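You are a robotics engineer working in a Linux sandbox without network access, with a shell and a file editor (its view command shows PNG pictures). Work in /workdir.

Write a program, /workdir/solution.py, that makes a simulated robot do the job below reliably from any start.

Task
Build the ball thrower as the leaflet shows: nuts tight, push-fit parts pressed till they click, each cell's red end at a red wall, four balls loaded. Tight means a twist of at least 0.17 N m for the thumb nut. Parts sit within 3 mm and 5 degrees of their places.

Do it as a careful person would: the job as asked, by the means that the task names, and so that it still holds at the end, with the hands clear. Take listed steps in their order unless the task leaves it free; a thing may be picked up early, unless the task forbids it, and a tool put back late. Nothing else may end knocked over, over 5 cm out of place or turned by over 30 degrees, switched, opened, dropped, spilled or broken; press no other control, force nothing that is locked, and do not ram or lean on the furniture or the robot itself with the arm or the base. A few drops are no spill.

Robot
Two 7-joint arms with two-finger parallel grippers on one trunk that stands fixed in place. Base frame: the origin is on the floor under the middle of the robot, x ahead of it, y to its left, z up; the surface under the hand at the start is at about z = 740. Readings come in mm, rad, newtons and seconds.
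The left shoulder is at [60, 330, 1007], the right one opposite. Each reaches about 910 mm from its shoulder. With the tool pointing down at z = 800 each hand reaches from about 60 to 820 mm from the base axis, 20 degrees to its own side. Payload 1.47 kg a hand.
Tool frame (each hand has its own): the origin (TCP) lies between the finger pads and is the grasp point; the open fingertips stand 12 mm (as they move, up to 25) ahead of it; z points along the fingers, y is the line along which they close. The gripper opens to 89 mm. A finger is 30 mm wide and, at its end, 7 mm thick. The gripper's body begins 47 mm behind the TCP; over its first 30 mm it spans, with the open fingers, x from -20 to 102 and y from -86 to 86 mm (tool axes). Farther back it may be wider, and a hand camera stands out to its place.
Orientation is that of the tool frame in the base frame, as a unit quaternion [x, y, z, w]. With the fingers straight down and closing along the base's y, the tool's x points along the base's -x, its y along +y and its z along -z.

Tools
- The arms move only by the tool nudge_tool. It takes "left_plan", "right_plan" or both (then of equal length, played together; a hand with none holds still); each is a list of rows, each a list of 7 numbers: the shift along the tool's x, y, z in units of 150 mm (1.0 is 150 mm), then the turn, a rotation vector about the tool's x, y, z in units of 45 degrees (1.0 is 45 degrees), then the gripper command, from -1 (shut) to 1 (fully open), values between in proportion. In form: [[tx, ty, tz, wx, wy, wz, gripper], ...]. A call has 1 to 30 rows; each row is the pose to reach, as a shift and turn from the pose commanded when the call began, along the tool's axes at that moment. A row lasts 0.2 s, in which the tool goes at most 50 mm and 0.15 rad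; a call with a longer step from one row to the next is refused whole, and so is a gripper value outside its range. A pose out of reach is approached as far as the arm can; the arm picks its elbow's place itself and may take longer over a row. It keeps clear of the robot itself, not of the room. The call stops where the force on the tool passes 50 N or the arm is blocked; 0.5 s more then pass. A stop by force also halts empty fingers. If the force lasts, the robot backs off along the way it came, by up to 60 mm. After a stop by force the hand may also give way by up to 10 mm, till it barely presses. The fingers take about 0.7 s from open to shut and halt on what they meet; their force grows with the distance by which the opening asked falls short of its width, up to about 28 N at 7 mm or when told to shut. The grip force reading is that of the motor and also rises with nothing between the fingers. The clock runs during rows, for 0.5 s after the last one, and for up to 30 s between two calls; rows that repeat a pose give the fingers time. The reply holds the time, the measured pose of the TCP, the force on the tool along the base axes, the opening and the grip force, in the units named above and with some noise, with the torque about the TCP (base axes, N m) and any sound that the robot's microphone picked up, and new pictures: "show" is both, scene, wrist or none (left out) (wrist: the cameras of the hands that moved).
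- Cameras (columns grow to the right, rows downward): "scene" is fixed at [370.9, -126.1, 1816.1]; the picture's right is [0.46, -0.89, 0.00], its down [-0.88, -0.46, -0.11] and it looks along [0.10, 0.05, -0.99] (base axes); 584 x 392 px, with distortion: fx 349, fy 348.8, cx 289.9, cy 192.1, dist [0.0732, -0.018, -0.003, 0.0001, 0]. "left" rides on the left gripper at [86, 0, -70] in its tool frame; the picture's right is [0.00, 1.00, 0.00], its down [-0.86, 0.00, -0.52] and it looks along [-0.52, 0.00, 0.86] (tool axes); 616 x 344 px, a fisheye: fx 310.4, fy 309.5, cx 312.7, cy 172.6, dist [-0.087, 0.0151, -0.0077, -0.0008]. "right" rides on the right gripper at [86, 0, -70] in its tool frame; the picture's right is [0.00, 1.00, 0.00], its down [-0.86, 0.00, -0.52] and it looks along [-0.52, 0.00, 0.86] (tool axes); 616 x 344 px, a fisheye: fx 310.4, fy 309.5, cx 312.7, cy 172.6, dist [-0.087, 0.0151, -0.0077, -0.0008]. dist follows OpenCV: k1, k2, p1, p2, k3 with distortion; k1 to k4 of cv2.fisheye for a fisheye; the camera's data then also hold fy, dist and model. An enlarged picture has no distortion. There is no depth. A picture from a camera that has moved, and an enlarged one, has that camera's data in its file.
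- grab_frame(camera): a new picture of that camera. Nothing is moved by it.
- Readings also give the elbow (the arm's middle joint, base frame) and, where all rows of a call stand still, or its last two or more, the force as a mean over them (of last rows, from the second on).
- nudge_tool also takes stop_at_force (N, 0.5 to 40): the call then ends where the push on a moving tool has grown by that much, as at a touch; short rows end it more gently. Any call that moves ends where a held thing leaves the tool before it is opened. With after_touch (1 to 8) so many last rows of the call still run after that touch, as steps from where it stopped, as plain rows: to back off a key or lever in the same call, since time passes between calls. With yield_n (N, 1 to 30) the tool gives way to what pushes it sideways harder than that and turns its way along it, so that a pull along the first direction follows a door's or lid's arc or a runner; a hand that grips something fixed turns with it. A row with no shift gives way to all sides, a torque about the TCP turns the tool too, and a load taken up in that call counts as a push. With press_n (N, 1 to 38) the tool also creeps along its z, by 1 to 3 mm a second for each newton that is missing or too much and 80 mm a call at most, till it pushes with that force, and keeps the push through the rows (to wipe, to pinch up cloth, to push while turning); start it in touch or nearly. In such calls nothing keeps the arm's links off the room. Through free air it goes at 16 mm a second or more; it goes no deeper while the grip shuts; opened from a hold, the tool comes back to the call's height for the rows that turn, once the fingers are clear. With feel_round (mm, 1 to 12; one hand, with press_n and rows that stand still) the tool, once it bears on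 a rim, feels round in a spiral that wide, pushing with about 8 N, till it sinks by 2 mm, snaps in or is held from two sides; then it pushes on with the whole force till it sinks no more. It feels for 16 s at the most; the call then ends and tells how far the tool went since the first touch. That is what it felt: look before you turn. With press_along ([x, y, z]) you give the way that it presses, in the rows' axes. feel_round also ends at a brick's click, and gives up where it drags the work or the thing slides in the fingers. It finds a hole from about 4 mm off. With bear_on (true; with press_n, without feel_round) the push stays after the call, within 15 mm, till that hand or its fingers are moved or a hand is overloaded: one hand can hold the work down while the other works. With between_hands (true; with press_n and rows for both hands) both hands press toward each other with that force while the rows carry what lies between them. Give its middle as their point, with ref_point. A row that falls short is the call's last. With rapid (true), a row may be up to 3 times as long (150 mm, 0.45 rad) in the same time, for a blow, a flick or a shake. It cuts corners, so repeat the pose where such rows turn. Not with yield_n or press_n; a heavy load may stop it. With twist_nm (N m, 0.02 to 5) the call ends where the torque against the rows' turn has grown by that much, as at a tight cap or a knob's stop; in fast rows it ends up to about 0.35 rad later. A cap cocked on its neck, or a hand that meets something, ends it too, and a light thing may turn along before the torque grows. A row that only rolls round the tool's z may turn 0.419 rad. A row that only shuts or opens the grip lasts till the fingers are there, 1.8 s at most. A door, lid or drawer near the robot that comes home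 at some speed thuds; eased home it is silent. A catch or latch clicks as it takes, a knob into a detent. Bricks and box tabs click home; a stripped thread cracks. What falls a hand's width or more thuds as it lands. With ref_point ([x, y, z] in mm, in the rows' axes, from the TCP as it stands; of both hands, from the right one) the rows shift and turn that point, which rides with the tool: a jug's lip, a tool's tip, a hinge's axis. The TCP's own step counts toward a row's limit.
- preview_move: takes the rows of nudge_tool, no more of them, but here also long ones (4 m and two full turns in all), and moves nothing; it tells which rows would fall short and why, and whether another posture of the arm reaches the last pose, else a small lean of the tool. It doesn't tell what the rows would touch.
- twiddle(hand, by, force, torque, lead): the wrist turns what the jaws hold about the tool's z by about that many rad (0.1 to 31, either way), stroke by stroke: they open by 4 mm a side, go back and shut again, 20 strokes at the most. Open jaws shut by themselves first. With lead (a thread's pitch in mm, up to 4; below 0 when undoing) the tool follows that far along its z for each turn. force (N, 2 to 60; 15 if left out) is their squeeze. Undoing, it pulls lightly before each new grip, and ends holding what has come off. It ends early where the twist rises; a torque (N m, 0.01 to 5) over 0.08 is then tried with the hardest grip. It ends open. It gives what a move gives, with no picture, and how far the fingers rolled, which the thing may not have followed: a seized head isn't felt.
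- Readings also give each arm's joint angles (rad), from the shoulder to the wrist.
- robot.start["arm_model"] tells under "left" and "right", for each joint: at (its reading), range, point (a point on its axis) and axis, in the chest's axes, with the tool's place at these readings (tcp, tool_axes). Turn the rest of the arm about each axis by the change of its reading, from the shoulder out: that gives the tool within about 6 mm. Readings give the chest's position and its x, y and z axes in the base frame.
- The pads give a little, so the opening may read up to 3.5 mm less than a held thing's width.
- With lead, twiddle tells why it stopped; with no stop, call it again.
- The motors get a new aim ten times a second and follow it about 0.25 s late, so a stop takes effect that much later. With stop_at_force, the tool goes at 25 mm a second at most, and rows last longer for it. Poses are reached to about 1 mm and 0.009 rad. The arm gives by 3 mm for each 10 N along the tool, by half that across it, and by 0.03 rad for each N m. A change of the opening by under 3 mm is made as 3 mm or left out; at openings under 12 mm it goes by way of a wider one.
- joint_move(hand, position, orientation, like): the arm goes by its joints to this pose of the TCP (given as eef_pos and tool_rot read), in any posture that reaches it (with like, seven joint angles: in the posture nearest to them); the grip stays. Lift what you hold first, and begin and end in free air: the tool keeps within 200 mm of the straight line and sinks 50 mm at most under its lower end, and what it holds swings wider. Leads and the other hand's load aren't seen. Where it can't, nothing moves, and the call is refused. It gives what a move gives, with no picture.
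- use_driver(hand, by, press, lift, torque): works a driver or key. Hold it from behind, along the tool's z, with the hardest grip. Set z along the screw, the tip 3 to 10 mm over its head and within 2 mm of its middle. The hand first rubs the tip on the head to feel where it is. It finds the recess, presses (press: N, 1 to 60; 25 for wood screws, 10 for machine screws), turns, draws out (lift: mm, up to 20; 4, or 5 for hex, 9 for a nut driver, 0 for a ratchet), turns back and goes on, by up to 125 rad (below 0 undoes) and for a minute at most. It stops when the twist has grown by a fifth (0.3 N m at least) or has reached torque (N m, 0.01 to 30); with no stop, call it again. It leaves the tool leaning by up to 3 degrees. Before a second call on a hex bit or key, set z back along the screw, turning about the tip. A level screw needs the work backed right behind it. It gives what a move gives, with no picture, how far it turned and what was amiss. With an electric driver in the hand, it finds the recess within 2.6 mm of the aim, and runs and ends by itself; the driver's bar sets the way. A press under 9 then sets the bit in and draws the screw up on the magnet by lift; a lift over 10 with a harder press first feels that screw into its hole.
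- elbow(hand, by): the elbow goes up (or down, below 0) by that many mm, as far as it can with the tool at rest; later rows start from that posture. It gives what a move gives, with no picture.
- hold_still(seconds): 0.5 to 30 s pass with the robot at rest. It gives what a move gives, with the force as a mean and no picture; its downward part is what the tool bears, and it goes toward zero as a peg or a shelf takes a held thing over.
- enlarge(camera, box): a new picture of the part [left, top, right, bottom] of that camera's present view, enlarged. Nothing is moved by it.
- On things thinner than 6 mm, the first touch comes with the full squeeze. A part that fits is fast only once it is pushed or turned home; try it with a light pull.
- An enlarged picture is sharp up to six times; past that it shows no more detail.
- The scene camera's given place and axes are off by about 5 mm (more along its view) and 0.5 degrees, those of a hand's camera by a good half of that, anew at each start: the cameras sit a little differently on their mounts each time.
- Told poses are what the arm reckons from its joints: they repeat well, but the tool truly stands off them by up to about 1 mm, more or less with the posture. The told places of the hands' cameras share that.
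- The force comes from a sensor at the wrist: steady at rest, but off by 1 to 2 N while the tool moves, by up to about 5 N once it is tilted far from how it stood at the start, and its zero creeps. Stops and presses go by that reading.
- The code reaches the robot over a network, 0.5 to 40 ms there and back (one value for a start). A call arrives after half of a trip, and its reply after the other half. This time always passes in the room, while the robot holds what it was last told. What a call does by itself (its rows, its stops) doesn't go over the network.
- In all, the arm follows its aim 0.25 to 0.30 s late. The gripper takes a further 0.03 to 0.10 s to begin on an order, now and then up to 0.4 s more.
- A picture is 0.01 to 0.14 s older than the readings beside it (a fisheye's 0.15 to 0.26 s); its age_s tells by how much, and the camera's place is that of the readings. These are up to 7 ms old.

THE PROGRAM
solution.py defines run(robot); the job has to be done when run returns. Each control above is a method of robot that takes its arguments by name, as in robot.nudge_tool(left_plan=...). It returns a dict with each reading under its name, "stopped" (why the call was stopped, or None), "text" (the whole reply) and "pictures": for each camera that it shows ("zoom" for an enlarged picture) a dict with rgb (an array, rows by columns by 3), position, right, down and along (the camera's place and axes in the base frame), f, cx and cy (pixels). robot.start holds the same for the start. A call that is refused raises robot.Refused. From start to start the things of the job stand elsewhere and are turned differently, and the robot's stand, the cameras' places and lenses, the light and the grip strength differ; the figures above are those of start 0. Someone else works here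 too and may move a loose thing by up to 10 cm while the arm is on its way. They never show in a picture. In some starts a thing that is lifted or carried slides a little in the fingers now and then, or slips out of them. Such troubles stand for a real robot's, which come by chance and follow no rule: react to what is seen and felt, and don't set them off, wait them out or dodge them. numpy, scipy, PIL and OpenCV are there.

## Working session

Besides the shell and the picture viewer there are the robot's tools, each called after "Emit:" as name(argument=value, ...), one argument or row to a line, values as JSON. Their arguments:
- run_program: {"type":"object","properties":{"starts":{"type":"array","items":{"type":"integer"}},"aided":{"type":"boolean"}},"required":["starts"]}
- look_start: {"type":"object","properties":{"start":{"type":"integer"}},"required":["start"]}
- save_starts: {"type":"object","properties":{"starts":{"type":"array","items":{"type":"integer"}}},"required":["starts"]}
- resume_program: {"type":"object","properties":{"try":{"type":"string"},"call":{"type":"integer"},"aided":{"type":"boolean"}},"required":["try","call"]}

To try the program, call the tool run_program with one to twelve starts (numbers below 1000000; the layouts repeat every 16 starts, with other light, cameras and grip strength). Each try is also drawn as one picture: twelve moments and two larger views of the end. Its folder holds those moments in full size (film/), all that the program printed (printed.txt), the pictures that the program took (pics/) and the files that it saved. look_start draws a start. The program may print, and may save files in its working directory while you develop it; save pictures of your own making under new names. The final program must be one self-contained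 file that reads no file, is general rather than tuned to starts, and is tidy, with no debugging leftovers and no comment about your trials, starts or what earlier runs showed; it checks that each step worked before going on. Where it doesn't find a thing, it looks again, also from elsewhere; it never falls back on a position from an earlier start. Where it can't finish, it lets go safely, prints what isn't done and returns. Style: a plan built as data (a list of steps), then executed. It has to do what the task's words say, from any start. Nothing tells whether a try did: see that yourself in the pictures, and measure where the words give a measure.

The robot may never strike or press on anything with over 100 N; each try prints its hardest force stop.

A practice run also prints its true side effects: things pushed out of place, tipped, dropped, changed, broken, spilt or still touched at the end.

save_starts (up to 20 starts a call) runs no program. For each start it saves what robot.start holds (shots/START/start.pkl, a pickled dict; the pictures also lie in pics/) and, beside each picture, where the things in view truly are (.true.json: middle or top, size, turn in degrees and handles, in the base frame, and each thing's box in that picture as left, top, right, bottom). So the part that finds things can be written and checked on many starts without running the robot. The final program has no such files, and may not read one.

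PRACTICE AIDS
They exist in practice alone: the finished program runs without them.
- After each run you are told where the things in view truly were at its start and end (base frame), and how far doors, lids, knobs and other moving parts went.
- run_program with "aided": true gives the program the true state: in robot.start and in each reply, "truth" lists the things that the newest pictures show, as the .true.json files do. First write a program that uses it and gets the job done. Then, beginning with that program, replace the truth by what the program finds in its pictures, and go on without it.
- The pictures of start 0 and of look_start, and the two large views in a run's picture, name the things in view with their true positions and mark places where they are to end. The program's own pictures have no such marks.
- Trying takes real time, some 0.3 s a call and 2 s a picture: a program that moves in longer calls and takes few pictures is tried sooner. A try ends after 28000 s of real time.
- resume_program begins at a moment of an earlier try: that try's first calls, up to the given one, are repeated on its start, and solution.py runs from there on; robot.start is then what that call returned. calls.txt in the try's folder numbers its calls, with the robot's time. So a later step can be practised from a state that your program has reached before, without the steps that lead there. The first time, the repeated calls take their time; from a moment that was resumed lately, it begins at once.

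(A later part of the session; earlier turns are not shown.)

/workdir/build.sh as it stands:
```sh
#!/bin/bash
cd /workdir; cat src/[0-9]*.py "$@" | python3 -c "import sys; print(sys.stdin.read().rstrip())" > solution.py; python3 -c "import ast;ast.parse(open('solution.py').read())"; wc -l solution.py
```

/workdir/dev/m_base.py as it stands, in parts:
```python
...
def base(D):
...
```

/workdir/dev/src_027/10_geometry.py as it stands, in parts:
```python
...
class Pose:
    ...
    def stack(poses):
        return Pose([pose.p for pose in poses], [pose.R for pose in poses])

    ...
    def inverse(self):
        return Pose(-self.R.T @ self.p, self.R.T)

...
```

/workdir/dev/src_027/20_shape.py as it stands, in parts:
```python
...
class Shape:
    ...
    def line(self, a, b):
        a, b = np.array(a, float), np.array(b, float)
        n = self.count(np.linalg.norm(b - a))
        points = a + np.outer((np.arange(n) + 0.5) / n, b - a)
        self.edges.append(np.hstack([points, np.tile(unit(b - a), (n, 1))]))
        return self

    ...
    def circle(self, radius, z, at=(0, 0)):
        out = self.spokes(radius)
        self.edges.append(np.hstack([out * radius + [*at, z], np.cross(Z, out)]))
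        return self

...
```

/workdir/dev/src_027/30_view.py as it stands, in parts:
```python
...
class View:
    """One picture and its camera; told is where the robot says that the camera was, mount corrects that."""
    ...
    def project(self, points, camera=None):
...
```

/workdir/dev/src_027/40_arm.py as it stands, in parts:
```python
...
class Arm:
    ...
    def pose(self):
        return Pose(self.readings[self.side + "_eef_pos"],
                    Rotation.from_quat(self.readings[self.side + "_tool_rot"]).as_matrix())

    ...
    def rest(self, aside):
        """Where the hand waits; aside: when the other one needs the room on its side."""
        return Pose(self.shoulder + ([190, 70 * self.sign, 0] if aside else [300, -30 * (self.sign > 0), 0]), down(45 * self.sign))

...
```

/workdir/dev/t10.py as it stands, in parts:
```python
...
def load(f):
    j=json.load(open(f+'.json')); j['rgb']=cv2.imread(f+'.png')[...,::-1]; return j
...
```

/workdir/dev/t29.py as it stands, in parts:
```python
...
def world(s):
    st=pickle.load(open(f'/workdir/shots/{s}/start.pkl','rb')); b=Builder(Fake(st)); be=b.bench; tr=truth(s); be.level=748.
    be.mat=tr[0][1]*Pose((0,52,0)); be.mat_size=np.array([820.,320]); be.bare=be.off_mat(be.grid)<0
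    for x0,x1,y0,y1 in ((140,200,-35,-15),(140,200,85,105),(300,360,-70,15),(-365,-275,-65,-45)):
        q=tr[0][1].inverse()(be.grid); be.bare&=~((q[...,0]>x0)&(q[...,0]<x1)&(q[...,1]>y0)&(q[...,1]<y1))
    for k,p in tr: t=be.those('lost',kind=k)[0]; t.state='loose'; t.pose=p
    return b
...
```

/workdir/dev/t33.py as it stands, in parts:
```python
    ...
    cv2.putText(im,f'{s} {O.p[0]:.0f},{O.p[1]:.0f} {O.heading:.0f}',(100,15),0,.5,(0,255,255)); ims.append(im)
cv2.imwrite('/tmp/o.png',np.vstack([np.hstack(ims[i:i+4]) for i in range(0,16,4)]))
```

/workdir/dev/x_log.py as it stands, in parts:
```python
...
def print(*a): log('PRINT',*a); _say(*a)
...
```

```bash
cd /workdir; cat dev/x_log.py dev/x_run.py dev/x_drop.py; cat dev/lg.sh dev/dl.sh; cat dev/t21.py dev/t28.py; cat dev/t29.py dev/t31.py | head -150; ls runs dev
```

```text
import pickle, time, base64, os, json
_log=open('log.txt','w'); _say=print
def log(*a): _log.write(' '.join(str(x) for x in a)+'\n'); _log.flush()
def print(*a): log('PRINT',*a); _say(*a)
np.set_printoptions(precision=2, suppress=True, linewidth=200)
def rel(a,b):
    return np.r_[b.inverse()(a.p),np.degrees(Rotation.from_matrix(b.R.T@a.R).as_rotvec())]
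CALLS=[0]; NOW=[0.]; VERBOSE=False
def wrapm(cls,name,after=None,before=None):
    old=getattr(cls,name)
    def new(self,*a,**k):
        if before: before(self,*a,**k)
        t=time.process_time(); r=old(self,*a,**k)
        if after: after(self,r,time.process_time()-t,*a,**k)
        return r
    setattr(cls,name,new)
def _called(self,r,t,name,**a):
    CALLS[0]+=1; NOW[0]=r.get('time_s',NOW[0])
    if name not in('grab_frame','enlarge'):
        extra={k:v for k,v in a.items() if not k.endswith('_plan') and k not in('press_along','like','position','orientation')}
        lines=[l for l in r['text'].split('\n') if not l.startswith(('left_','right_','time_s','chest')) and 'joints allow' not in l]
        if extra or r['stopped'] or VERBOSE or lines: log(f"     #{CALLS[0]} [{r['time_s']:.1f}] {name.replace('nudge_tool','')} {extra} p {self.pose.p} F {np.array(r[self.side+'_wrist_force'])} M {np.array(r[self.side+'_moment'])} w {self.width} |",' / '.join(lines).replace('the force on the tool changed by as much as was asked; the commanded pose now lies on the row\'s line, as far along as the tool got','touch')[:300])
wrapm(Arm,'call',_called)
def _tag(self,v,t,*a): v.n=CALLS[0]; pickle.dump((self.side,self.mount.p,self.green,(self.pose.p,self.pose.R),self.width),open(f'v{v.n:03d}.pk','wb'))
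wrapm(Arm,'look',_tag); wrapm(Arm,'look_at',_tag)
def overlay(name,v,things,occ=()):
    im=(255*(v.rgb/255.)**0.65).astype(np.uint8).copy()
    for (sh,po),col in zip(things,[(255,0,255),(0,255,255),(255,255,0)]*9):
        P,T=edge_points(v,sh,po,[t for t in things if t[1] is not po]+list(occ),3000)
        for q in v.project(po(P)): cv2.circle(im,tuple((q*16).astype(int)),13,col,-1,cv2.LINE_AA,4)
    cv2.imwrite(name+'.jpg',im[::-1,::-1,::-1])
def kit(b,p): return b.base.pose.inverse()(p) if b.base.pose else p
def _ident(self,s,t,view,kind,guess,turns,others):
    log(f'   #{view.n} identify {kind.name} at {kit(self,s.pose.p)} up {s.pose.R[2]} sup {s.support:.2f} match {s.match:.2f} flat {s.flat} sure {s.sure} cpu {t:.1f}')
    overlay(f'o{view.n:03d}_{kind.name.split()[-1]}',view,[(kind.shape,s.pose)],others)
wrapm(Bench,'identify',_ident)
_fg=Bench.forget_gone
def _forget(self,view,f):
    before=self.those('loose'); _fg(self,view,f)
    for t in before:
        if t.state=='lost': log(f'   #{view.n} GONE',t.kind.name,kit(self,t.pose.p))
Bench.forget_gone=_forget
wrapm(Bench,'discover',lambda self,r,t,arm,view,tumbled:log(f'  #{view.n} [{NOW[0]}] looked round {arm.side} eye {kit(self,view.camera.p)} missing',[k.name for k in self.missing()],f'cpu {t:.1f} level {self.level:.1f}'))
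def misf(b,part,step):
    seat=part.kind.nearest(b.base.pose*step.seat,part.pose); return np.r_[b.base.pose.R.T@(part.pose.p-seat.p),rel(part.pose,seat)[3:]]
_fit=fit; FITS=[]
def fit(view,shape,guess,*a,**k):
    r=_fit(view,shape,guess,*a,**k); FITS.append((view,shape,guess,r)); del FITS[:-40]; return r
def isof(f,shape): return f[1] is shape or getattr(f[1],'shape',None) is shape
def lastfit(shape): return next(f for f in FITS[::-1] if isof(f,shape))
def _next(self,r,t,step,patient):
    part,g,direct=r
    if not g.arm: return log(f'  plan NONE from {kit(self.bench,part.pose.p)} up {part.pose.R[2]} cpu {t:.1f}')
    log(f'  plan {g.arm.side} cost {g.cost:.1f} lean {angle_between((g.source*g.hold).R[:,2],-Z):.0f},{g.lean:.0f} w {g.width} from {kit(self.bench,part.pose.p)} up {part.pose.R[2]}'+('' if direct else f' RELAY to {kit(self.bench,g.target.p)} up {g.target.R[2]}')+f' cpu {t:.1f}')
wrapm(Planner,'next_move',_next)
def _loc(self,r,t,arm,part):
    v,_,g,(p,q)=lastfit(part.kind.shape); log(f'  #{v.n} located {part.kind.name} {kit(self.bench,part.pose.p)} flat {part.flat} sup {q:.2f}')
    if PICS: overlay(f'o{v.n:03d}_locate',v,[part.solid],[arm.fingers])
wrapm(Builder,'locate',_loc)
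def _pick(self,r,t,part,g):
    if not r: log('  re-plan',rel(part.pose,g.source)); return
    log(f'  [{NOW[0]}] picked w {g.arm.width} in hand vs plan {rel(g.arm.pose*self.load.pose,g.arm.pose*g.hold.inverse())} sup {self.load.support:.2f}')
wrapm(Builder,'pick',_pick)
_cl=Builder.check_load
def _check(self,view):
    old=self.load.pose; n=len([f for f in FITS if f[0] is view]); _cl(self,view); L=self.load; fs=[f for f in FITS if f[0] is view and isof(f,L.part.kind.shape)]
    d=np.r_[L.pose(L.part.kind.shape.middle)-old(L.part.kind.shape.middle),np.degrees(Rotation.from_matrix(L.pose.R@old.R.T).as_rotvec())]
    log(f'  #{view.n} load moved {d} sup',[round(f[3][1],2) for f in fs],'w',L.grasp.arm.width)
    if PICS: overlay(f'o{view.n:03d}_load',view,[(L.shape,L.part.pose),(BASE.shape,self.bench.base.pose)],[L.grasp.arm.fingers]+self.bench.solids(self.bench.base))
Builder.check_load=_check
_mb=Bench.measure_base
def _base(self,view,*a,**k):
    old=self.base.pose; sh=np.zeros(3)
    try: sh=_mb(self,view,*a,**k); return sh
    finally: log(f'  #{view.n} base {rel(self.base.pose,old)[[0,1,5]]} camera dz {sh[2]:.1f} sup {FITS[-2][3][1]:.2f} {FITS[-1][3][1]:.2f} level {self.level:.1f}')
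Bench.measure_base=_base
GOAL=[None]
def _ins0(self,arm,step,seat,feel): GOAL[0]=seat*self.load.pose.inverse(),self.bench.base.pose.R
def _off(arm): return np.r_[GOAL[0][1].T@(arm.pose.p-GOAL[0][0].p),rel(arm.pose,GOAL[0][0])[3:]] if GOAL[0] else ''
def _ins(self,r,t,arm,step,seat,feel): log(f'  inserted {r} clicked {arm.clicked} off {_off(arm)}'); GOAL[0]=None
wrapm(Builder,'insert',_ins,_ins0)
wrapm(Arm,'creep',lambda self,r,t,*a,**k: GOAL[0] and r and log('      touch at',_off(self)))
wrapm(Arm,'press',lambda self,r,t,*a,**k: GOAL[0] and log('      pressed to',_off(self)))
_in=Builder.inspect
def _inspect(self,arm,part,step):
    try: return _in(self,arm,part,step)
    finally:
        v,_,g,(p,q)=lastfit(part.kind.shape); m=agreement(v,part.kind.shape,p,[arm.fingers,*self.bench.solids(part)])
        log(f'  #{v.n} [{NOW[0]}] inspect {part.state} {misf(self.bench,part,step)} sup {q:.2f} ({q/part.kind.usual:.2f}) match {m[0]:.2f} view {m[1]:.2f}')
        if PICS: overlay(f'o{v.n:03d}_inspect',v,[(part.kind.shape,p)],[arm.fingers]+self.bench.solids(part))
Builder.inspect=_inspect
PICS=True
wrapm(Builder,'gauge',lambda self,r,t,arm: log(f'  gauged {arm.side} level {arm.level:.1f} mount {arm.mount.p}'))
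wrapm(Builder,'look_at_tube',lambda self,r,t: log(f'  #{CALLS[0]} tube {self.lookout[0].side} eye {self.lookout[1](CAMERA.p)} green',np.array([r[s]-(self.empty[s] if self.empty else 0) for s in r])))
class Cap(Exception): pass
def _cap(self,*a,**k):
    if time.time()-T0>CAP: raise Cap()
wrapm(Arm,'call',None,_cap)
def dump(b,k):
    pp=lambda p:None if p is None else (p.p,p.R); be=b.bench
    S=dict(calls=CALLS[0],k=k,level=be.level,bare=np.packbits(be.bare),mat=(pp(be.mat),be.mat_size),
      things=[(t.state,pp(t.pose),t.flat,PLAN.index(t.step) if t.step else None,t.home) for t in be.things],
      arms=[(pp(a.mount),a.calibrated,a.green,pp(a.aim),a.opening,a.level) for a in b.arms],
      readings={k:v for k,v in b.arms[0].readings.items() if k!='pictures'},lens=LENS[0])
    pickle.dump(S,open(f'state{k:02d}.pk','wb'))
LENS=[None]
def _step0(self,step):
    k=PLAN.index(step); dump(self,k); log(f'=== {k} {step.name} after call {CALLS[0]} t={NOW[0]} real {time.time()-T0:.0f}')
wrapm(Builder,'carry_out',None,_step0)
T0=time.time()
def run(robot):
    first=0
    if BLOB:
        import zlib
        S=pickle.loads(zlib.decompress(base64.b64decode(BLOB))); LENS[0]=S['lens']; first=S['k']; CALLS[0]=S['calls']
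        robot.start={**S['readings'],**robot.start,'pictures':{k:{**v,'rgb':np.zeros((344,616,3),np.uint8)} for k,v in S['lens'].items()}}
        b=Builder(robot); be=b.bench; P=lambda p:None if p is None else Pose(*p)
        be.level=S['level'] if 'level' in S else 748.; be.bare=np.unpackbits(S['bare'])[:be.bare.size].reshape(be.bare.shape)>0; be.mat,be.mat_size=P(S['mat'][0]),S['mat'][1]
        for t,(s,p,f,k,h) in zip(be.things,S['things']): t.state,t.pose,t.flat,t.step,t.home=s,P(p),f,None if k is None else PLAN[k],h
        for a,(m,c,g,aim,o,*l) in zip(b.arms,S['arms']): a.mount,a.calibrated,a.green,a.aim,a.opening,a.level=P(m),c,g,P(aim),o,(l or [748.])[0]
        b.survey=lambda:None
    else:
        LENS[0]={k:{a:x for a,x in v.items() if a!='rgb'} for k,v in robot.start['pictures'].items()}
        b=Builder(robot)
    try: b.build(PLAN[first:LAST])
    except Cap: log('CAPPED')
    except Exception:
        import traceback; log(traceback.format_exc()); raise
    log('END',NOW[0],f'real {time.time()-T0:.0f} cpu {time.process_time():.0f}')
BLOB=None; LAST=20; CAP=2600
# practice only: opens the fingers on the way, to test the recovery
DROP=dict(armed=None,done=set(),step=None); RNG=np.random.default_rng(int(time.time()*1000)%100000); DROPS=range(20); SCREW=False
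_call=Arm.call
def _dcall(self,name,**a):
    key=self.side+'_plan'
    if DROP['armed'] is not None and name=='nudge_tool' and self is DROP['arm']:
        rows=np.array(a[key]); far=np.cumsum(np.linalg.norm(np.diff(np.vstack([np.zeros(3),rows[:,:3]*150]),axis=0),axis=1))
        k=int(np.searchsorted(far,min(DROP['armed'],far[-1]-15))); DROP['armed']=None
        rows[max(0,k-1):,6]=min(1,2*(self.width+22)/FULL_OPENING-1); rows=rows[:k+3]
        r=_call(self,name,**{key:rows.tolist()}); log('  DROPPED at',kit(BENCH[0],self.pose.p),'after',far[k].round())
        self.aim=self.pose; _call(self,name,**{key:[[0,0,-0.12,0,0,0,rows[-1,6]]]}); r=_call(self,name,**{key:[[0,0,0,0,0,0,-1]]})
        return {**r,'stopped':'dropped for the test'}
    return _call(self,name,**a)
Arm.call=_dcall
BENCH=[None]
_travel=Builder.travel
def _dtravel(self,arm,goal,opening=None):
    BENCH[0]=self.bench
    if opening is None and DROP['step'] in DROPS and DROP['step'] not in DROP['done']:
        DROP['arm']=arm; DROP['done'].add(DROP['step']); DROP['armed']=RNG.uniform(40,220)
    _travel(self,arm,goal,opening)
Builder.travel=_dtravel
_co=Builder.carry_out
def _dco(self,step):
    DROP['step']=PLAN.index(step)
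    try: _co(self,step)
    except DeadEnd as e:
        log('FAILED',step.name,e)
        try: self.let_go()
        except Trouble as e: log(e)
Builder.carry_out=_dco
_sh=Builder.screw_home
def _dsh(self,part):
    if SCREW: return _sh(self,part)
    part.home=True
Builder.screw_home=_dsh
def _truth(self,r,t,view,kind,guess,turns,others):
    T=ARMS[0].get('truth') if ARMS[0] else None
    if T and self.base.pose:
        T=T['things'] if isinstance(T,dict) and 'things' in T else T
        try:
            m=r.pose(kind.shape.middle); c=[(np.linalg.norm(np.array(x['centre'])-m),x) for x in T if kind.name.split()[-1] in x['name']]
            if c: d,x=min(c,key=lambda c:c[0]); log(f"      truth: off {d:.1f} size {x.get('size')}")
        except Exception as e: log('truth?',e,str(T)[:300])
ARMS=[None]
wrapm(Bench,'identify',_truth)
wrapm(Builder,'survey',None,lambda self:ARMS.__setitem__(0,self.arms[0].readings))
CAP=4200
#!/bin/bash
# lg.sh run from to
sed -n "/^=== $2 /,/^=== $3 /p" /workdir/runs/$1/log.txt | grep -vE "joint_move|stop_at_force|looked round.*missing \[\]" | sed -E "s/\{'press_n': ([0-9]+), 'yield_n': 1.5\}/press \1/; s/ M \[[^]]*\]//; s/; the commanded pose.*//; s/ p \[[^]]*\]//; s/  +/ /g; s/the (left|right) tool went since the first touch//; s/stopped in row//" | cut -c1-${4:-150}
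#!/bin/bash
# dl.sh run from to : compact log without repeats
/workdir/dev/lg.sh $1 $2 $3 ${4:-150} | grep -vE "base \[|twist_nm|press |pressed to|touch at|looked round|load moved| \{\} F" | sed -E 's/ cpu [0-9.]+//; s/ (match|sup) / /g' | awk '{k=$0; gsub(/[-0-9. ]/,"",k); c[k]++; if ($1=="===") delete c; if (c[k]<=3) print}'
exec(open('/workdir/dev/t14.py').read())
import re
def bench_of(run,k):
    S=pickle.load(open(f'/workdir/runs/{run}/state{k:02d}.pk','rb')); be=Bench(); P=lambda p:None if p is None else Pose(*p)
    be.level=S['level']; be.bare=np.unpackbits(S['bare'])[:be.bare.size].reshape(be.bare.shape)>0; be.mat,be.mat_size=P(S['mat'][0]),S['mat'][1]
    for t,(s,p,f,k,h) in zip(be.things,S['things']): t.state,t.pose,t.flat,t.step,t.home=s,P(p),f,None if k is None else PLAN[k],h
    return be,S
def getv2(run,n,S):
    v=getv(run,n); side=pickle.load(open(f'/workdir/runs/{run}/v{n:03d}.pk','rb'))[0]
    v.side=side; return v
def base_views(run):
    k=None; out=[]
    for l in open(f'/workdir/runs/{run}/log.txt'):
        m=re.match(r'=== (\d+)',l)
        if m: k=int(m[1])
        m=re.match(r' +#(\d+) base .*dz (\S+)',l)
        if m: out.append((k,int(m[1]),float(m[2])))
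    return out
if sys.argv[0].endswith('t21.py'):
  for run in sys.argv[1:]:
    for k,n,dz in base_views(run):
        if abs(dz)<1.3 or not os.path.exists(f'/workdir/runs/{run}/state{k+1:02d}.pk'): continue
        be,S=bench_of(run,k+1); v=getv(run,n); part=next(t for t in be.things if t.step is PLAN[k])
        th=be.thrower(part); others=[v.fingers,part.solid,(part.kind.shape,part.pose.raised(PLAN[k].entry+9))]; out=[]; f=np.array(PLAN[k].place)
        for sz in (2,0.5,0.1):
            for d in (2,7):
                p,s=fit(v,th,be.base.pose,(d,d,sz,.2,.2,d/3),others,2*d); q=be.base.pose.inverse()(p(f))-f
                out.append(f'[{q[0]:5.1f}{q[1]:5.1f}{q[2]:5.1f}] {s:.2f}')
        print(run[4:],k,n,f'{dz:4.1f}',*out)
# replays: (a) loose benchmark through identify; (b) surveys through discover
import os; SRC=os.environ.get('SRC')
exec(open('/workdir/dev/t26.py').read())
if SRC:
    for _f in sorted(glob.glob(SRC+'/[0-9]*.py')): exec(compile(open(_f).read(),_f,'exec'))
    KK={k.name:k for k in KINDS}
def loose_test():
    ok={}; t=time.time()
    for run,n,kind,be,v,others,gains,spot,P,sup in prepare():
        g=resting(kind.shape,kind.upright,spot,be.level); g=g.shifted(spot+8*Z-g(kind.coloured))
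        b=be.identify(v,kind,g,rests(kind),others); good=b.support>0.88*sup
        ok.setdefault(kind.name,[]).append(good)
        if not good: print(run,n,kind.name,sup,round(b.support,2),b.likely,b.pose.p-P,b.pose.R[2])
    print(' '.join(f'{k.split()[-1]} {sum(v)}/{len(v)}' for k,v in ok.items()),'all',sum(map(sum,ok.values())),'/',sum(map(len,ok.values())),f'{(time.time()-t):.0f}s')
class Replay:
    def __init__(s,run,zooms,view): s.run,s.zooms,s.fingers,s.view=run,zooms,view.fingers,view; s.n=0
    def look_at(s,points):
        s.n+=1; want=unit(points.mean(0)-s.view.camera.p)
        if not s.zooms: return s.view
        n=max(s.zooms,key=lambda n:np.array(json.load(open(picmap(s.run)[n]+'.json'))['along'])@want); v=getv(s.run,n)
        return v if v.within(v.project(points.mean(0)),100) else s.view
def survey_test(run,V=os.environ.get("V")):
    be0,S=bench_of(run,0); be=Bench(); pm=picmap(run); ns=[n for n in pm if n<=S['calls']]; t=time.time(); looks=0
    for n in ns:
        if pm[n].endswith('zoom'): continue
        v=getv(run,n); be.note_mat(v); zs=list(itertools.takewhile(lambda m:pm[m].endswith('zoom'),[m for m in ns if m>n]))
        if zs: arm=Replay(run,zs,v); be.discover(arm,v,False); looks+=arm.n
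    bad=[]
    for a in be0.those('loose'):
        c=[a.kind.nearest(b.pose,a.pose).gap(a.pose) for b in be.those('loose',kind=a.kind)]
        if not c or min(c)[0]>4 or min(c)[1]>6: bad.append((a.kind.name,np.round(min(c)) if c else None))
    print(run,'zooms',looks,'of',len([n for n in ns if pm[n].endswith('zoom')]),'bad',bad,f'{time.time()-t:.0f}s',flush=True)
if sys.argv[0].endswith('t28.py'):
    if sys.argv[1]=='loose': loose_test()
    else:
        for run in sys.argv[1:]: survey_test(run)
exec(open('/workdir/dev/t21.py').read())
class Fake:
    def __init__(s,st): s.start=st
def world(s):
    st=pickle.load(open(f'/workdir/shots/{s}/start.pkl','rb')); b=Builder(Fake(st)); be=b.bench; tr=truth(s); be.level=748.
    be.mat=tr[0][1]*Pose((0,52,0)); be.mat_size=np.array([820.,320]); be.bare=be.off_mat(be.grid)<0
    for x0,x1,y0,y1 in ((140,200,-35,-15),(140,200,85,105),(300,360,-70,15),(-365,-275,-65,-45)):
        q=tr[0][1].inverse()(be.grid); be.bare&=~((q[...,0]>x0)&(q[...,0]<x1)&(q[...,1]>y0)&(q[...,1]<y1))
    for k,p in tr: t=be.those('lost',kind=k)[0]; t.state='loose'; t.pose=p
    return b
def chain(b,step,most=6):
    out=[]; be=b.bench; T=0
    for n in range(most):
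        t=time.time(); part,g,direct=b.planner.next_move(step,True); T=max(T,time.time()-t)
        if not g.arm: out.append('NONE'); return out,False,T
        lean0=angle_between((g.source*g.hold).R[:,2],-Z); part.pose=g.target
        out.append(f"{g.arm.side[0].upper()}{g.cost:.1f}"+(f'/{lean0:.0f},{g.lean:.0f}' if max(g.lean,lean0)>1 else '')+('' if direct else f'>{step.kind.tilt(g.target.R):.0f}@'+','.join(map(str,be.base.pose.inverse()(g.target.p)[:2].round().astype(int)))))
        if direct: part.state,part.step='fitted',step; part.pose=part.kind.nearest(be.base.pose*step.seat,part.pose); return out,True,T
    return out,False,T
if sys.argv[0].endswith('t29.py'):
  for s in map(int,sys.argv[1:]):
    b=world(s); out=[]; T=0
    for step in PLAN:
        o,ok,t=chain(b,step); T=max(T,t); out.append(step.kind.name.split()[-1][:3]+':'+'+'.join(o))
    print(s,*out,f'max {T:.1f}s',flush=True)
exec(open('/workdir/dev/t29.py').read())
seed=int(sys.argv[1]); rng=np.random.default_rng(seed); T0=time.time()
steps=[int(a) for a in sys.argv[2:]]
for k in steps:
  step=PLAN[k]
  for ri,R in enumerate(rests(step.kind)):
    for rep in range(2):
        s=int(rng.integers(16)); b=world(s); be=b.bench
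        for st in PLAN[:k]:
            part=be.those('loose',kind=st.kind)[0]; part.state,part.step='fitted',st; part.pose=be.base.pose*st.seat
        ps=be.those('loose',kind=step.kind); part=ps[0]
        for o in ps[1:]: o.kind=Kind(o.kind.name+'x',o.kind.shape,0,0)
        a,c=part.middle,be.base.pose(step.place)
        for _ in range(300):
            at=a+rng.random()*(c-a)+rng.normal(0,25,3); q=be.base.pose.inverse()(at)
            lev=748+(DECK if (abs(q[:2])<(119,84)).all() else 0)
            pose=resting(step.kind.shape,turn(Z,rng.uniform(0,360))@R,at,lev)
            if clearance(pose.raised(1)(step.kind.shape.points),be.solids(part))>0.3 and be.off_mat(at)<-10: break
        else: print('no place'); continue
        part.pose=pose; o,ok,t=chain(b,step)
        print('  ' if ok else '!!',k,step.kind.name,'up',R[2].round(1),'lay',s,'at',q[:2].round(),'deck' if lev>750 else 'mat','+'.join(o),f'{t:.0f}s',flush=True)
dev:
D_ball.pk
D_base.pk
D_base2.pk
D_board.pk
D_cell.pk
D_feeder.pk
D_knob.pk
D_motor.pk
D_nut.pk
D_plate.pk
D_servo.pk
D_spacer.pk
D_tube.pk
D_wheel.pk
colours.py
core.py
dl.sh
he_l.pk
leaf.py
lg.sh
lib0.py
loc.py
m_base.py
m_base2.py
m_base3.py
m_fing.py
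m_parts.py
measure.py
mkresume.py
old_edges.py
ortho.py
reach.py
sh.py
src_021
src_025
src_026
src_027
src_old
t1.py
t10.py
t11.py
t12.py
t13.py
t14.py
t15.py
t16.py
t17.py
t18.py
t19.py
t2.py
t20.py
t21.py
t22.py
t23.py
t24.py
t25.py
t26.py
t27.py
t28.py
t29.py
t3.py
t30.py
t31.py
t32.py
t33.py
t4.py
t5.py
t6.py
t7.py
t8.py
tri.py
viz.py
x1.py
x2.py
x3.py
x4.py
x5.py
x6.py
x_blob.py
x_common.py
x_drop.py
x_log.py
x_roll.py
x_run.py

runs:
002_start0
003_start0
004_start0
005_start0
006_start0
007_start0
008_start0
009_start0
010_start0
011_start0
012_start0
013_start16
014_start0
014_start1
014_start2
014_start3
015_start16
016_start16
017_start16
019_start112
019_start32
019_start48
019_start64
019_start80
019_start96
020_start0
020_start1
020_start12
020_start13
020_start4
020_start5
020_start64
020_start7
020_start9
020_start96
021_start0
021_start13
022_start13
022_start6
023_start13
024_start1
024_start4
025_start1
025_start4
026_start2
026_start7
027_start3
027_start9
028_start4
```

```bash
cd /workdir; ./build.sh; grep -nE "force|blocked" runs/027_start3/log.txt | grep -v stop_at_force | cut -c1-330 | head -20; echo; grep -nE "force|blocked" runs/027_start9/log.txt | grep -v stop_at_force | cut -c1-330 | head -20; ls runs/027_start3 | grep -vE "^(v|o)[0-9]" ; head -c 600 runs/027_start3/calls.txt
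```

```text
2159 solution.py
392:     #436 [770.5]  {} p [401.8 494.5 936.5] F [ 0.2  0.2 -0.3] M [-0.03 -0.01 -0.01] w 88.3 | the left wrist leant on something, up to 53 N / hardest press of base, trunk or arm so far: 53 N / stops so far: 1 / stopped in row 13 (left hand): the arm was blocked (hand on something outside); the commanded pose is now the measu
393:     #437 [772.3]  {} p [509.5 509.3 936.6] F [-0.4  0.1 -0.5] M [-0.03 -0.09  0.01] w 88.3 | the left wrist leant on something, up to 32 N / hardest press of base, trunk or arm so far: 53 N / stops so far: 2 / stopped in row 7 (left hand): the arm was blocked; the commanded pose is now the measured one
469:     #495 [871.3]  {} p [555.7 180.2 821.5] F [ 0.6 -0.3 -0.3] M [ 0.02  0.06 -0.05] w 18.9 | the left forearm leant on something, up to 65 N / hardest press of base, trunk or arm so far: 65 N / stops so far: 3 / stopped in row 9 (left hand): the arm was blocked (forearm on something outside); the commanded pose is now the m
470:PRINT knob: the left hand did not arrive (stopped in row 9 (left hand): the arm was blocked (forearm on something outside); the commanded pose is now the measured one)
811:     #776 [1439.7]  {} p [395.7 509.7 936.9] F [-0.4  0.  -0.4] M [ 0.01 -0.07  0.  ] w 88.8 | the left wrist leant on something, up to 35 N / hardest press of base, trunk or arm so far: 65 N / stops so far: 4 / stopped in row 13 (left hand): the arm was blocked (hand on something outside); the commanded pose is now the meas
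812:     #777 [1440.8]  {} p [429.1 512.  936.7] F [ 0.2 -0.5  0.3] M [ 0.1  -0.01  0.  ] w 88.8 | the left wrist leant on something, up to 35 N / hardest press of base, trunk or arm so far: 65 N / stops so far: 5 / stopped in row 3 (left hand): the arm was blocked; the commanded pose is now the measured one
1061:     #999 [1865.5]  {} p [398.5 509.3 936.1] F [-0.3 -0.2  0.3] M [ 0.08 -0.06 -0.02] w 88.3 | the left wrist leant on something, up to 51 N / hardest press of base, trunk or arm so far: 65 N / stops so far: 6 / stopped in row 13 (left hand): the arm was blocked (hand on something outside); the commanded pose is now the mea
1062:     #1000 [1866.4]  {} p [402.5 509.1 935.2] F [-0.4 -0.2 -0.1] M [ 0.07 -0.07 -0.01] w 88.3 | the left wrist leant on something, up to 30 N / hardest press of base, trunk or arm so far: 65 N / stops so far: 7 / stopped in row 2 (left hand): the arm was blocked; the commanded pose is now the measured one
1128:     #1063 [1991.9]  {} p [397.  509.3 938.1] F [-0.2 -0.6  0.3] M [ 0.15 -0.05 -0.01] w 88.3 | the left wrist leant on something, up to 37 N / hardest press of base, trunk or arm so far: 65 N / stops so far: 8 / stopped in row 13 (left hand): the arm was blocked (hand on something outside); the commanded pose is now the me
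1129:     #1064 [1992.8]  {} p [404.1 509.5 937.3] F [-0.3 -0.6  0.3] M [ 0.14 -0.06 -0.01] w 88.3 | the left wrist leant on something, up to 27 N / hardest press of base, trunk or arm so far: 65 N / stops so far: 9 / stopped in row 2 (left hand): the arm was blocked; the commanded pose is now the measured one

274:     #280 [621.8]  {} p [579.  -63.5 828.6] F [0.1 1.3 2.9] M [-0.02 -0.01  0.  ] w 5.6 | stops so far: 1, the hardest at 50 N / stopped in row 20 (right hand): the force on the tool passed its limit at 50 N (the readings are from after the stop); the commanded pose is now the measured one
275:PRINT clamp plate: the right hand did not arrive (stopped in row 20 (right hand): the force on the tool passed its limit at 50 N (the readings are from after the stop); the commanded pose is now the measured one)
280:     #282 [668.5]  {} p [573.4 -65.  828.1] F [0.6 0.7 1.4] M [-0.04  0.01  0.01] w 0.0 | stops so far: 2, the hardest at 50 N / stopped in row 11 (right hand): the force on the tool passed its limit at 50 N (the readings are from after the stop); the commanded pose is now the measured one
281:PRINT clamp plate: the right hand did not arrive (stopped in row 11 (right hand): the force on the tool passed its limit at 50 N (the readings are from after the stop); the commanded pose is now the measured one)
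289:     #285 [737.9]  {} p [581.4 -62.1 827.8] F [-1.6 -0.6  5. ] M [-0.06  0.08  0.  ] w 0.0 | stops so far: 3, the hardest at 56 N / stopped in row 9 (right hand): the force on the tool passed its limit at 56 N (the readings are from after the stop); the commanded pose is now the measured one
290:PRINT clamp plate: the right hand did not arrive (stopped in row 9 (right hand): the force on the tool passed its limit at 56 N (the readings are from after the stop); the commanded pose is now the measured one)
298:     #288 [799.4]  {} p [580.9 -61.6 828.1] F [-2.  -0.8  5.4] M [-0.09  0.09  0.  ] w 0.0 | stops so far: 4, the hardest at 64 N / stopped in row 10 (right hand): the force on the tool passed its limit at 64 N (the readings are from after the stop); the commanded pose is now the measured one
299:PRINT clamp plate: the right hand did not arrive (stopped in row 10 (right hand): the force on the tool passed its limit at 64 N (the readings are from after the stop); the commanded pose is now the measured one)
307:     #291 [867.9]  {} p [572.7 -64.7 828.5] F [-0.9  0.8  3.5] M [-0.06  0.06  0.02] w 0.0 | stops so far: 5, the hardest at 64 N / stopped in row 11 (right hand): the force on the tool passed its limit at 50 N (the readings are from after the stop); the commanded pose is now the measured one
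308:PRINT clamp plate: the right hand did not arrive (stopped in row 11 (right hand): the force on the tool passed its limit at 50 N (the readings are from after the stop); the commanded pose is now the measured one)
316:     #294 [934.5]  {} p [574.9 -64.6 828.2] F [-0.7  0.3  3. ] M [-0.07  0.06  0.02] w 0.0 | stops so far: 6, the hardest at 64 N / stopped in row 19 (right hand): the force on the tool passed its limit at 50 N (the readings are from after the stop); the commanded pose is now the measured one
317:PRINT clamp plate: the right hand did not arrive (stopped in row 19 (right hand): the force on the tool passed its limit at 50 N (the readings are from after the stop); the commanded pose is now the measured one)
319:     #295 [956.9]  {} p [578.4 -62.5 828.2] F [0.2 0.9 2.1] M [-0.02  0.03  0.03] w 0.0 | stops so far: 7, the hardest at 64 N / stopped in row 9 (right hand): the force on the tool passed its limit at 50 N (the readings are from after the stop); the commanded pose is now the measured one
320:PRINT clamp plate: the right hand did not arrive (stopped in row 9 (right hand): the force on the tool passed its limit at 50 N (the readings are from after the stop); the commanded pose is now the measured one)
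calls.txt
film
film.png
log.txt
pics
printed.txt
solution.py
state00.pk
state01.pk
state02.pk
state03.pk
state04.pk
state05.pk
state06.pk
state07.pk
state08.pk
state09.pk
state10.pk
state11.pk
state12.pk
state13.pk
state14.pk
state15.pk
state16.pk
state17.pk
state18.pk
state19.pk
1 1.6 s joint_move
2 1.7 s grab_frame
3 4.1 s joint_move
4 4.1 s grab_frame
5 8.3 s nudge_tool
6 8.3 s grab_frame
7 9.5 s enlarge
8 10.6 s enlarge
9 12.0 s enlarge
10 12.7 s enlarge
11 13.8 s enlarge
12 14.0 s enlarge
13 14.2 s enlarge
14 14.7 s enlarge
15 15.0 s enlarge
16 15.7 s enlarge
17 16.2 s enlarge
18 17.0 s enlarge
19 17.3 s enlarge
20 18.0 s enlarge
21 21.0 s joint_move
22 24.1 s nudge_tool
23 24.2 s grab_frame
24 24.4 s enlarge
25 24.9 s enlarge
26 25.1 s enlarge
27 25.6 s enlarge
28 25.9 s enlarge
29 28.1 s joint_move
30 30.9 s nudge_tool
31 30.9 s grab_frame
32 31.1 s enlarge
33 3
```

```bash
cd /workdir; cat dev/t14.py dev/t26.py; cat dev/mkresume.py
```

```text
__name__='x'; exec(open('/workdir/dev/t10.py').read())
import glob,os
@functools.lru_cache(None)
def picmap(run):
    num=lambda f:int(''.join(c for c in os.path.basename(f).split('_')[0] if c.isdigit()))
    vs=sorted(num(f) for f in glob.glob(f'/workdir/runs/{run}/v*.pk')); ps=sorted((f[:-4] for f in glob.glob(f'/workdir/runs/{run}/pics/*.png') if num(f)>0),key=num)
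    if len(ps)==len(vs)+1: ps=ps[1:]
    if len(vs)!=len(ps): print('picture count differs',len(vs),len(ps))
    return dict(zip(vs,ps))
def getv(run,n):
    side,m,green,pose,w=pickle.load(open(f'/workdir/runs/{run}/v{n:03d}.pk','rb'))[:5]
    v=View(load(picmap(run)[n]),Pose(m),green); v.n=n; v.fingers=(hand_shape(round(w),False),Pose(*pose)); return v
def wides(run): return [n for n,f in picmap(run).items() if not f.endswith('zoom')]
def draw(v,things,occ=(),k=1):
    im=cv2.resize((255*(v.rgb/255.)**0.65).astype(np.uint8),None,fx=k,fy=k,interpolation=cv2.INTER_CUBIC)
    for (sh,po),col in zip(things,[(255,0,255),(0,255,255),(255,255,0)]*9):
        P,T=edge_points(v,sh,po,[t for t in things if t[1] is not po]+list(occ),3000)
        for q in v.project(po(P)): cv2.circle(im,tuple((((q+.5)*k-.5)*16).astype(int)),13,col,-1,cv2.LINE_AA,4)
    return im[::-1,::-1,::-1]
def gm(v,c): return np.repeat(((v.gains[c]+1)*127).astype(np.uint8)[...,None],3,2)[::-1,::-1]
exec(open('/workdir/dev/t25.py').read())
KK={k.name:k for k in KINDS}
def bench_cases():
    out=[]
    for run in ('026_start7','026_start2','025_start1'):
        k=0; seen={}
        for l in open(f'/workdir/runs/{run}/log.txt'):
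            m=re.match(r'=== (\d+)',l)
            if m: k=int(m[1])
            m=re.match(r' +#(\d+) identify (.*) at \[(.*?)\] up \[(.*?)\] sup (\S+) match .* sure True',l)
            if m and m[2] not in('base','ball'):
                at=np.array(m[3].split(),float); key=(m[2],tuple((at/15).round()))
                if key in seen or (m[2]=='spacer' and at[1]<-200): continue
                seen[key]=1; out.append((run,k,int(m[1]),KK[m[2]],at,float(m[5])))
    out+=[('026_start7',15,n,FEEDER,np.array([-95,57,32.]),0.53) for n in (900,903,935,1001,1004,1036,1039)]
    out+=[('026_start7',7,n,NUT,np.array([-98.5,-49.5,75.]),0.7) for n in (248,254,255,345,352,387)]
    return out
def prepare(every=1):
    for run,k,n,kind,at,sup in bench_cases()[::-every]:
        be,S=bench_of(run,k); v=getv(run,n); P=be.base.pose(at)
        for t in be.those('loose',kind=kind):
            if np.linalg.norm(t.pose.p-P)<70 or k>0: t.state='lost'
        others=[v.fingers,*be.solids()]; gains=be.fresh_gains(v,others)
        g=be.grid.reshape(-1,3); px=v.project(g); g=g[(abs(px-v.size/2)<v.size*0.3).all(1)]
        sp=colour_spots(v,gains,kind,g,1)
        if sp: yield run,n,kind,be,v,others,gains,sp[0],P,sup
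def ridges(view,blur):
    logs=np.log(view.blurred(SIG)+25); gx,gy=(cv2.Sobel(logs,-1,*d) for d in ((1,0),(0,1)))
    edge=cv2.Canny(np.int16(1000*gx),np.int16(1000*gy),LO,HI,L2gradient=True)>0
    angle=np.arctan2(2*dot(gx,gy),dot(gx,gx)-dot(gy,gy))
    return np.array([cv2.distanceTransform(np.uint8(~edge|(np.cos(angle-k*np.pi/6)<0.85)),cv2.DIST_L2,3) for k in range(12)])
SIG,LO,HI=1.5,50,120
def evaluate(C,search,top=6,verbose=False):
    ok={}; t=time.time()
    for run,n,kind,be,v,others,gains,spot,P,sup in C:
        c=search(v,gains,kind,spot,be.level+5,be.level+100)
        s=[be.measure(v,kind,p,others,3+kind.shape.radius/25) for _,p in c[:top]]
        b=max(s,key=lambda s:s.merit); good=b.support>0.88*sup
        ok.setdefault(kind.name,[]).append(good)
        if verbose and not good: print(run,n,kind.name,sup,np.array([a.support for a in s]),b.pose.p-P)
    print(' '.join(f'{k.split()[-1]} {sum(v)}/{len(v)}' for k,v in ok.items()),'all',sum(map(sum,ok.values())),'/',sum(map(len,ok.values())),f'{(time.time()-t):.0f}s')
if sys.argv[0].endswith('t26.py'):
    C=prepare(); evaluate(C,any_poses,verbose=True)
import sys,pickle,base64,zlib
run,step=sys.argv[1],int(sys.argv[2]); raw=open(f'/workdir/runs/{run}/state{step:02d}.pk','rb').read()
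open('/workdir/dev/x_blob.py','w').write('BLOB=%r\n'%base64.b64encode(zlib.compress(raw))+''.join(a+'\n' for a in sys.argv[3:]))
print('resume',run,'call',pickle.loads(raw)['calls'])
```

```bash
cd /workdir; sed -n 455,480p runs/027_start3/log.txt | cut -c1-260; export OMP_NUM_THREADS=1; cat > /tmp/a.py <<'E'
import sys; sys.argv=['x']
exec(open('/workdir/dev/t29.py').read())
for s in range(16):
    b=world(s); be=b.bench
    print(s,'heading',round(be.base.pose.heading),'base',be.base.pose.p.round(),'Lsh',be.mat.inverse()(b.arms[0].shoulder).round(),'Rsh',be.mat.inverse()(b.arms[1].shoulder).round(),'Lrest',be.mat.inverse()(b.arms[0].rest(False).p).round(),'aside',be.mat.inverse()(b.arms[0].rest(True).p).round(), 'start', be.mat.inverse()(b.arms[0].pose.p).round())
E
python3 /tmp/a.py
```

```text
   #483 identify knob at [174.57  60.2   14.46] up [-0.01  0.01 -1.  ] sup 0.52 match 0.82 flat False sure True cpu 1.4
  #482 [841.7] looked round right eye [186.91 -89.19 239.72] missing ['cell'] cpu 1.6 level 748.4
     #484 [846.4]  {} p [ 441.5 -345.1  959.4] F [ 0.4  1.2 -0.6] M [-0.07  0.02  0.01] w 88.8 | hardest press of base, trunk or arm so far: 53 N / stops so far: 2
  #485 [846.4] looked round right eye [314.33 -48.6  317.43] missing ['cell'] cpu 0.0 level 748.4
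  plan left cost 33.7 lean 29,60 w 19.1 from [174.57  60.2   14.46] up [-0.01  0.01 -1.  ] RELAY to [-329.56  -22.95    9.53] up [1. 0. 0.] cpu 2.0
     #486 [850.9]  {} p [ 250.9 -400.7 1007.2] F [ 0.9  1.1 -0.3] M [-0.16  0.1   0.  ] w 88.8 | hardest press of base, trunk or arm so far: 53 N / stops so far: 2
     #487 [852.0] joint_move {'hand': 'right'} p [ 249.7 -399.7 1006.9] F [ 1.1  1.2 -0.1] M [-0.16  0.15  0.  ] w 88.8 | hardest press of base, trunk or arm so far: 53 N / stops so far: 2
     #488 [858.1]  {} p [ 557.7 -182.   805.7] F [ 0.1  0.  -0.5] M [ 0.   -0.03  0.  ] w 32.8 | hardest press of base, trunk or arm so far: 53 N / stops so far: 2
  #489 [858.1] looked round left eye [188.35 -71.59  78.48] missing ['cell'] cpu 0.1 level 748.4
  #490 located knob [175.05  60.14  16.98] flat True sup 0.46
     #491 [860.4]  {'stop_at_force': 6} p [ 559.3 -182.5  778.6] F [ 0.1 -0.4 -0.2] M [ 0.05 -0.02  0.04] w 32.8 | hardest press of base, trunk or arm so far: 53 N / stops so far: 2
     #492 [861.3]  {} p [ 559.3 -182.6  779. ] F [ 0.1 -0.4  0.5] M [ 0.02 -0.04  0.02] w 18.9 | hardest press of base, trunk or arm so far: 53 N / stops so far: 2
  [861.3] picked w 18.9 in hand vs plan [ 3.    1.01 -0.25  0.08 -0.01 -0.12] sup 0.38
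     #494 [868.0]  {} p [557.5 103.4 866.8] F [ 0.2 -0.3 -0.8] M [-0.02 -0.01  0.  ] w 18.9 | hardest press of base, trunk or arm so far: 53 N / stops so far: 2
     #495 [871.3]  {} p [555.7 180.2 821.5] F [ 0.6 -0.3 -0.3] M [ 0.02  0.06 -0.05] w 18.9 | the left forearm leant on something, up to 65 N / hardest press of base, trunk or arm so far: 65 N / stops so far: 3 / stopped in row 9 (left hand): the arm was block
PRINT knob: the left hand did not arrive (stopped in row 9 (left hand): the arm was blocked (forearm on something outside); the commanded pose is now the measured one)
     #496 [877.9]  {} p [ 561.6 -146.7  842.5] F [ 1.1  0.  -0.2] M [-0.01  0.1  -0.1 ] w 18.9 | hardest press of base, trunk or arm so far: 65 N / stops so far: 3
     #497 [882.7]  {} p [ 562.  -182.9  796.4] F [ 0.1 -0.6 -0.6] M [ 0.08 -0.04  0.05] w 18.9 | hardest press of base, trunk or arm so far: 65 N / stops so far: 3
  #498 load moved [-1.5  -0.24  1.25  0.14 -2.34 -0.08] sup [0.3, 0.44] w 18.9
     #499 [885.0]  {'stop_at_force': 3} p [ 560.6 -183.4  780.5] F [ 0.  -0.3 -0.1] M [ 0.04 -0.04  0.02] w 18.9 | hardest press of base, trunk or arm so far: 65 N / stops so far: 3 / stopped in row 8 (left hand): touch
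     #500 [885.9]  {} p [ 560.6 -183.3  780.4] F [ 0.  -0.3 -0.3] M [ 0.04 -0.04  0.03] w 27.5 | hardest press of base, trunk or arm so far: 65 N / stops so far: 3
     #501 [887.5]  {} p [ 560.6 -182.9  815.1] F [ 0.1 -0.5 -0.8] M [ 0.07 -0.06  0.04] w 27.5 | hardest press of base, trunk or arm so far: 65 N / stops so far: 3
     #502 [893.3]  {} p [ 359.9  300.  1007.9] F [-0.7 -0.6 -0.4] M [ 0.09 -0.13  0.  ] w 27.5 | hardest press of base, trunk or arm so far: 65 N / stops so far: 3
     #503 [894.2] joint_move {'hand': 'left'} p [ 360.1  299.7 1006.9] F [-0.3 -0.3 -0.3] M [ 0.04 -0.07  0.01] w 27.5 | hardest press of base, trunk or arm so far: 65 N / stops so far: 3
     #504 [897.6]  {} p [ 469.6 -252.   915.3] F [0.4 1.  0.1] M [-0.14  0.06  0.  ] w 88.8 | hardest press of base, trunk or arm so far: 65 N / stops so far: 3
  #505 [897.6] looked round right eye [187.65 -89.51 239.82] missing ['cell'] cpu 0.0 level 748.4
0 heading -88 base [514. -47. 748.] Lsh [-391. -495.  259.] Rsh [ 269. -514.  259.] Lrest [-352. -196.  259.] aside [-455. -303.  259.] start [-192. -195.  336.]
1 heading -90 base [606.  25. 748.] Lsh [-307. -597.  259.] Rsh [ 353. -600.  259.] Lrest [-276. -297.  259.] aside [-377. -407.  259.] start [-522. -396.  265.]
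2 heading -92 base [520.  28. 748.] Lsh [-289. -520.  259.] Rsh [ 370. -502.  259.] Lrest [-268. -219.  259.] aside [-365. -332.  259.] start [-147. -148.  321.]
3 heading -97 base [541.  -1. 748.] Lsh [-272. -569.  259.] Rsh [ 384. -490.  259.] Lrest [-278. -268.  259.] aside [-364. -389.  259.] start [-146. -177.  275.]
4 heading -86 base [612. -89. 748.] Lsh [-453. -577.  259.] Rsh [ 206. -618.  259.] Lrest [-404. -279.  259.] aside [-511. -382.  259.] start [-222. -204.  298.]
5 heading -89 base [561. 156. 748.] Lsh [-187. -548.  259.] Rsh [ 473. -565.  259.] Lrest [-149. -249.  259.] aside [-252. -356.  259.] start [-436. -393.  328.]
6 heading -90 base [522. -91. 748.] Lsh [-424. -511.  259.] Rsh [ 236. -515.  259.] Lrest [-392. -211.  259.] aside [-493. -321.  259.] start [-209. -125.  290.]
7 heading -94 base [613.  21. 748.] Lsh [-274. -624.  259.] Rsh [ 385. -582.  259.] Lrest [-263. -322.  259.] aside [-355. -438.  259.] start [-170. -260.  324.]
8 heading -92 base [612. 104. 748.] Lsh [-209. -611.  259.] Rsh [ 451. -591.  259.] Lrest [-188. -310.  259.] aside [-285. -423.  259.] start [-109. -260.  337.]
9 heading -84 base [597.  17. 748.] Lsh [-365. -555.  259.] Rsh [ 292. -621.  259.] Lrest [-305. -260.  259.] aside [-416. -359.  259.] start [-260. -159.  277.]
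10 heading -90 base [588.  26. 748.] Lsh [-307. -578.  259.] Rsh [ 353. -582.  259.] Lrest [-275. -278.  259.] aside [-376. -388.  259.] start [-209. -239.  351.]
11 heading -88 base [522. -74. 748.] Lsh [-420. -499.  259.] Rsh [ 239. -523.  259.] Lrest [-380. -201.  259.] aside [-483. -307.  259.] start [-212. -198.  346.]
12 heading -92 base [612. -86. 748.] Lsh [-396. -619.  259.] Rsh [ 264. -595.  259.] Lrest [-377. -318.  259.] aside [-473. -431.  259.] start [-582. -391.  247.]
13 heading -94 base [652.  33. 748.] Lsh [-256. -663.  259.] Rsh [ 402. -618.  259.] Lrest [-246. -362.  259.] aside [-339. -478.  259.] start [-195. -326.  342.]
14 heading -93 base [567.  91. 748.] Lsh [-213. -571.  259.] Rsh [ 446. -537.  259.] Lrest [-198. -270.  259.] aside [-292. -385.  259.] start [-131. -225.  342.]
15 heading -95 base [538.  10. 748.] Lsh [-275. -557.  259.] Rsh [ 382. -497.  259.] Lrest [-273. -256.  259.] aside [-362. -375.  259.] start [-192. -198.  321.]
```

```bash
cd /workdir; export OMP_NUM_THREADS=1; cat > /tmp/a.py <<'E'
import sys; sys.argv=['x']
exec(open('/workdir/dev/t29.py').read())
tiles=[]
for s in (0,4,6,11,12,9,3,1):
    b=world(s); be=b.bench; st=pickle.load(open(f'/workdir/shots/{s}/start.pkl','rb')); v=View(st['pictures']['scene'])
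    xs,ys=np.meshgrid(np.arange(-850,-200,2.),np.arange(300,-750,-2.))
    P=be.mat(np.stack([xs,ys,0*xs-8],-1)); px=v.project(P).astype(np.float32)
    im=cv2.remap(v.rgb,px,None,cv2.INTER_LINEAR); im=(255*(im/255.)**0.7).astype(np.uint8).copy()
    for x in range(-800,-200,100): cv2.line(im,((x+850)//2,0),((x+850)//2,12),(255,0,0),1); cv2.putText(im,str(x),((x+850)//2-18,24),0,0.35,(255,0,0))
    for p,c in ((b.arms[0].rest(True).p,(255,0,0)),(b.arms[0].rest(False).p,(0,255,0)),(b.arms[0].shoulder,(0,0,255))):
        q=be.mat.inverse()(p); cv2.circle(im,(int(q[0]+850)//2,int(300-q[1])//2),40,c,1)
    cv2.putText(im,str(s),(5,50),0,0.8,(255,255,0),2); tiles.append(im)
cv2.imwrite('/tmp/o.png',np.vstack([np.hstack(tiles[:4]),np.hstack(tiles[4:])])[...,::-1])
E
python3 /tmp/a.py
```

```text
(no output)
```

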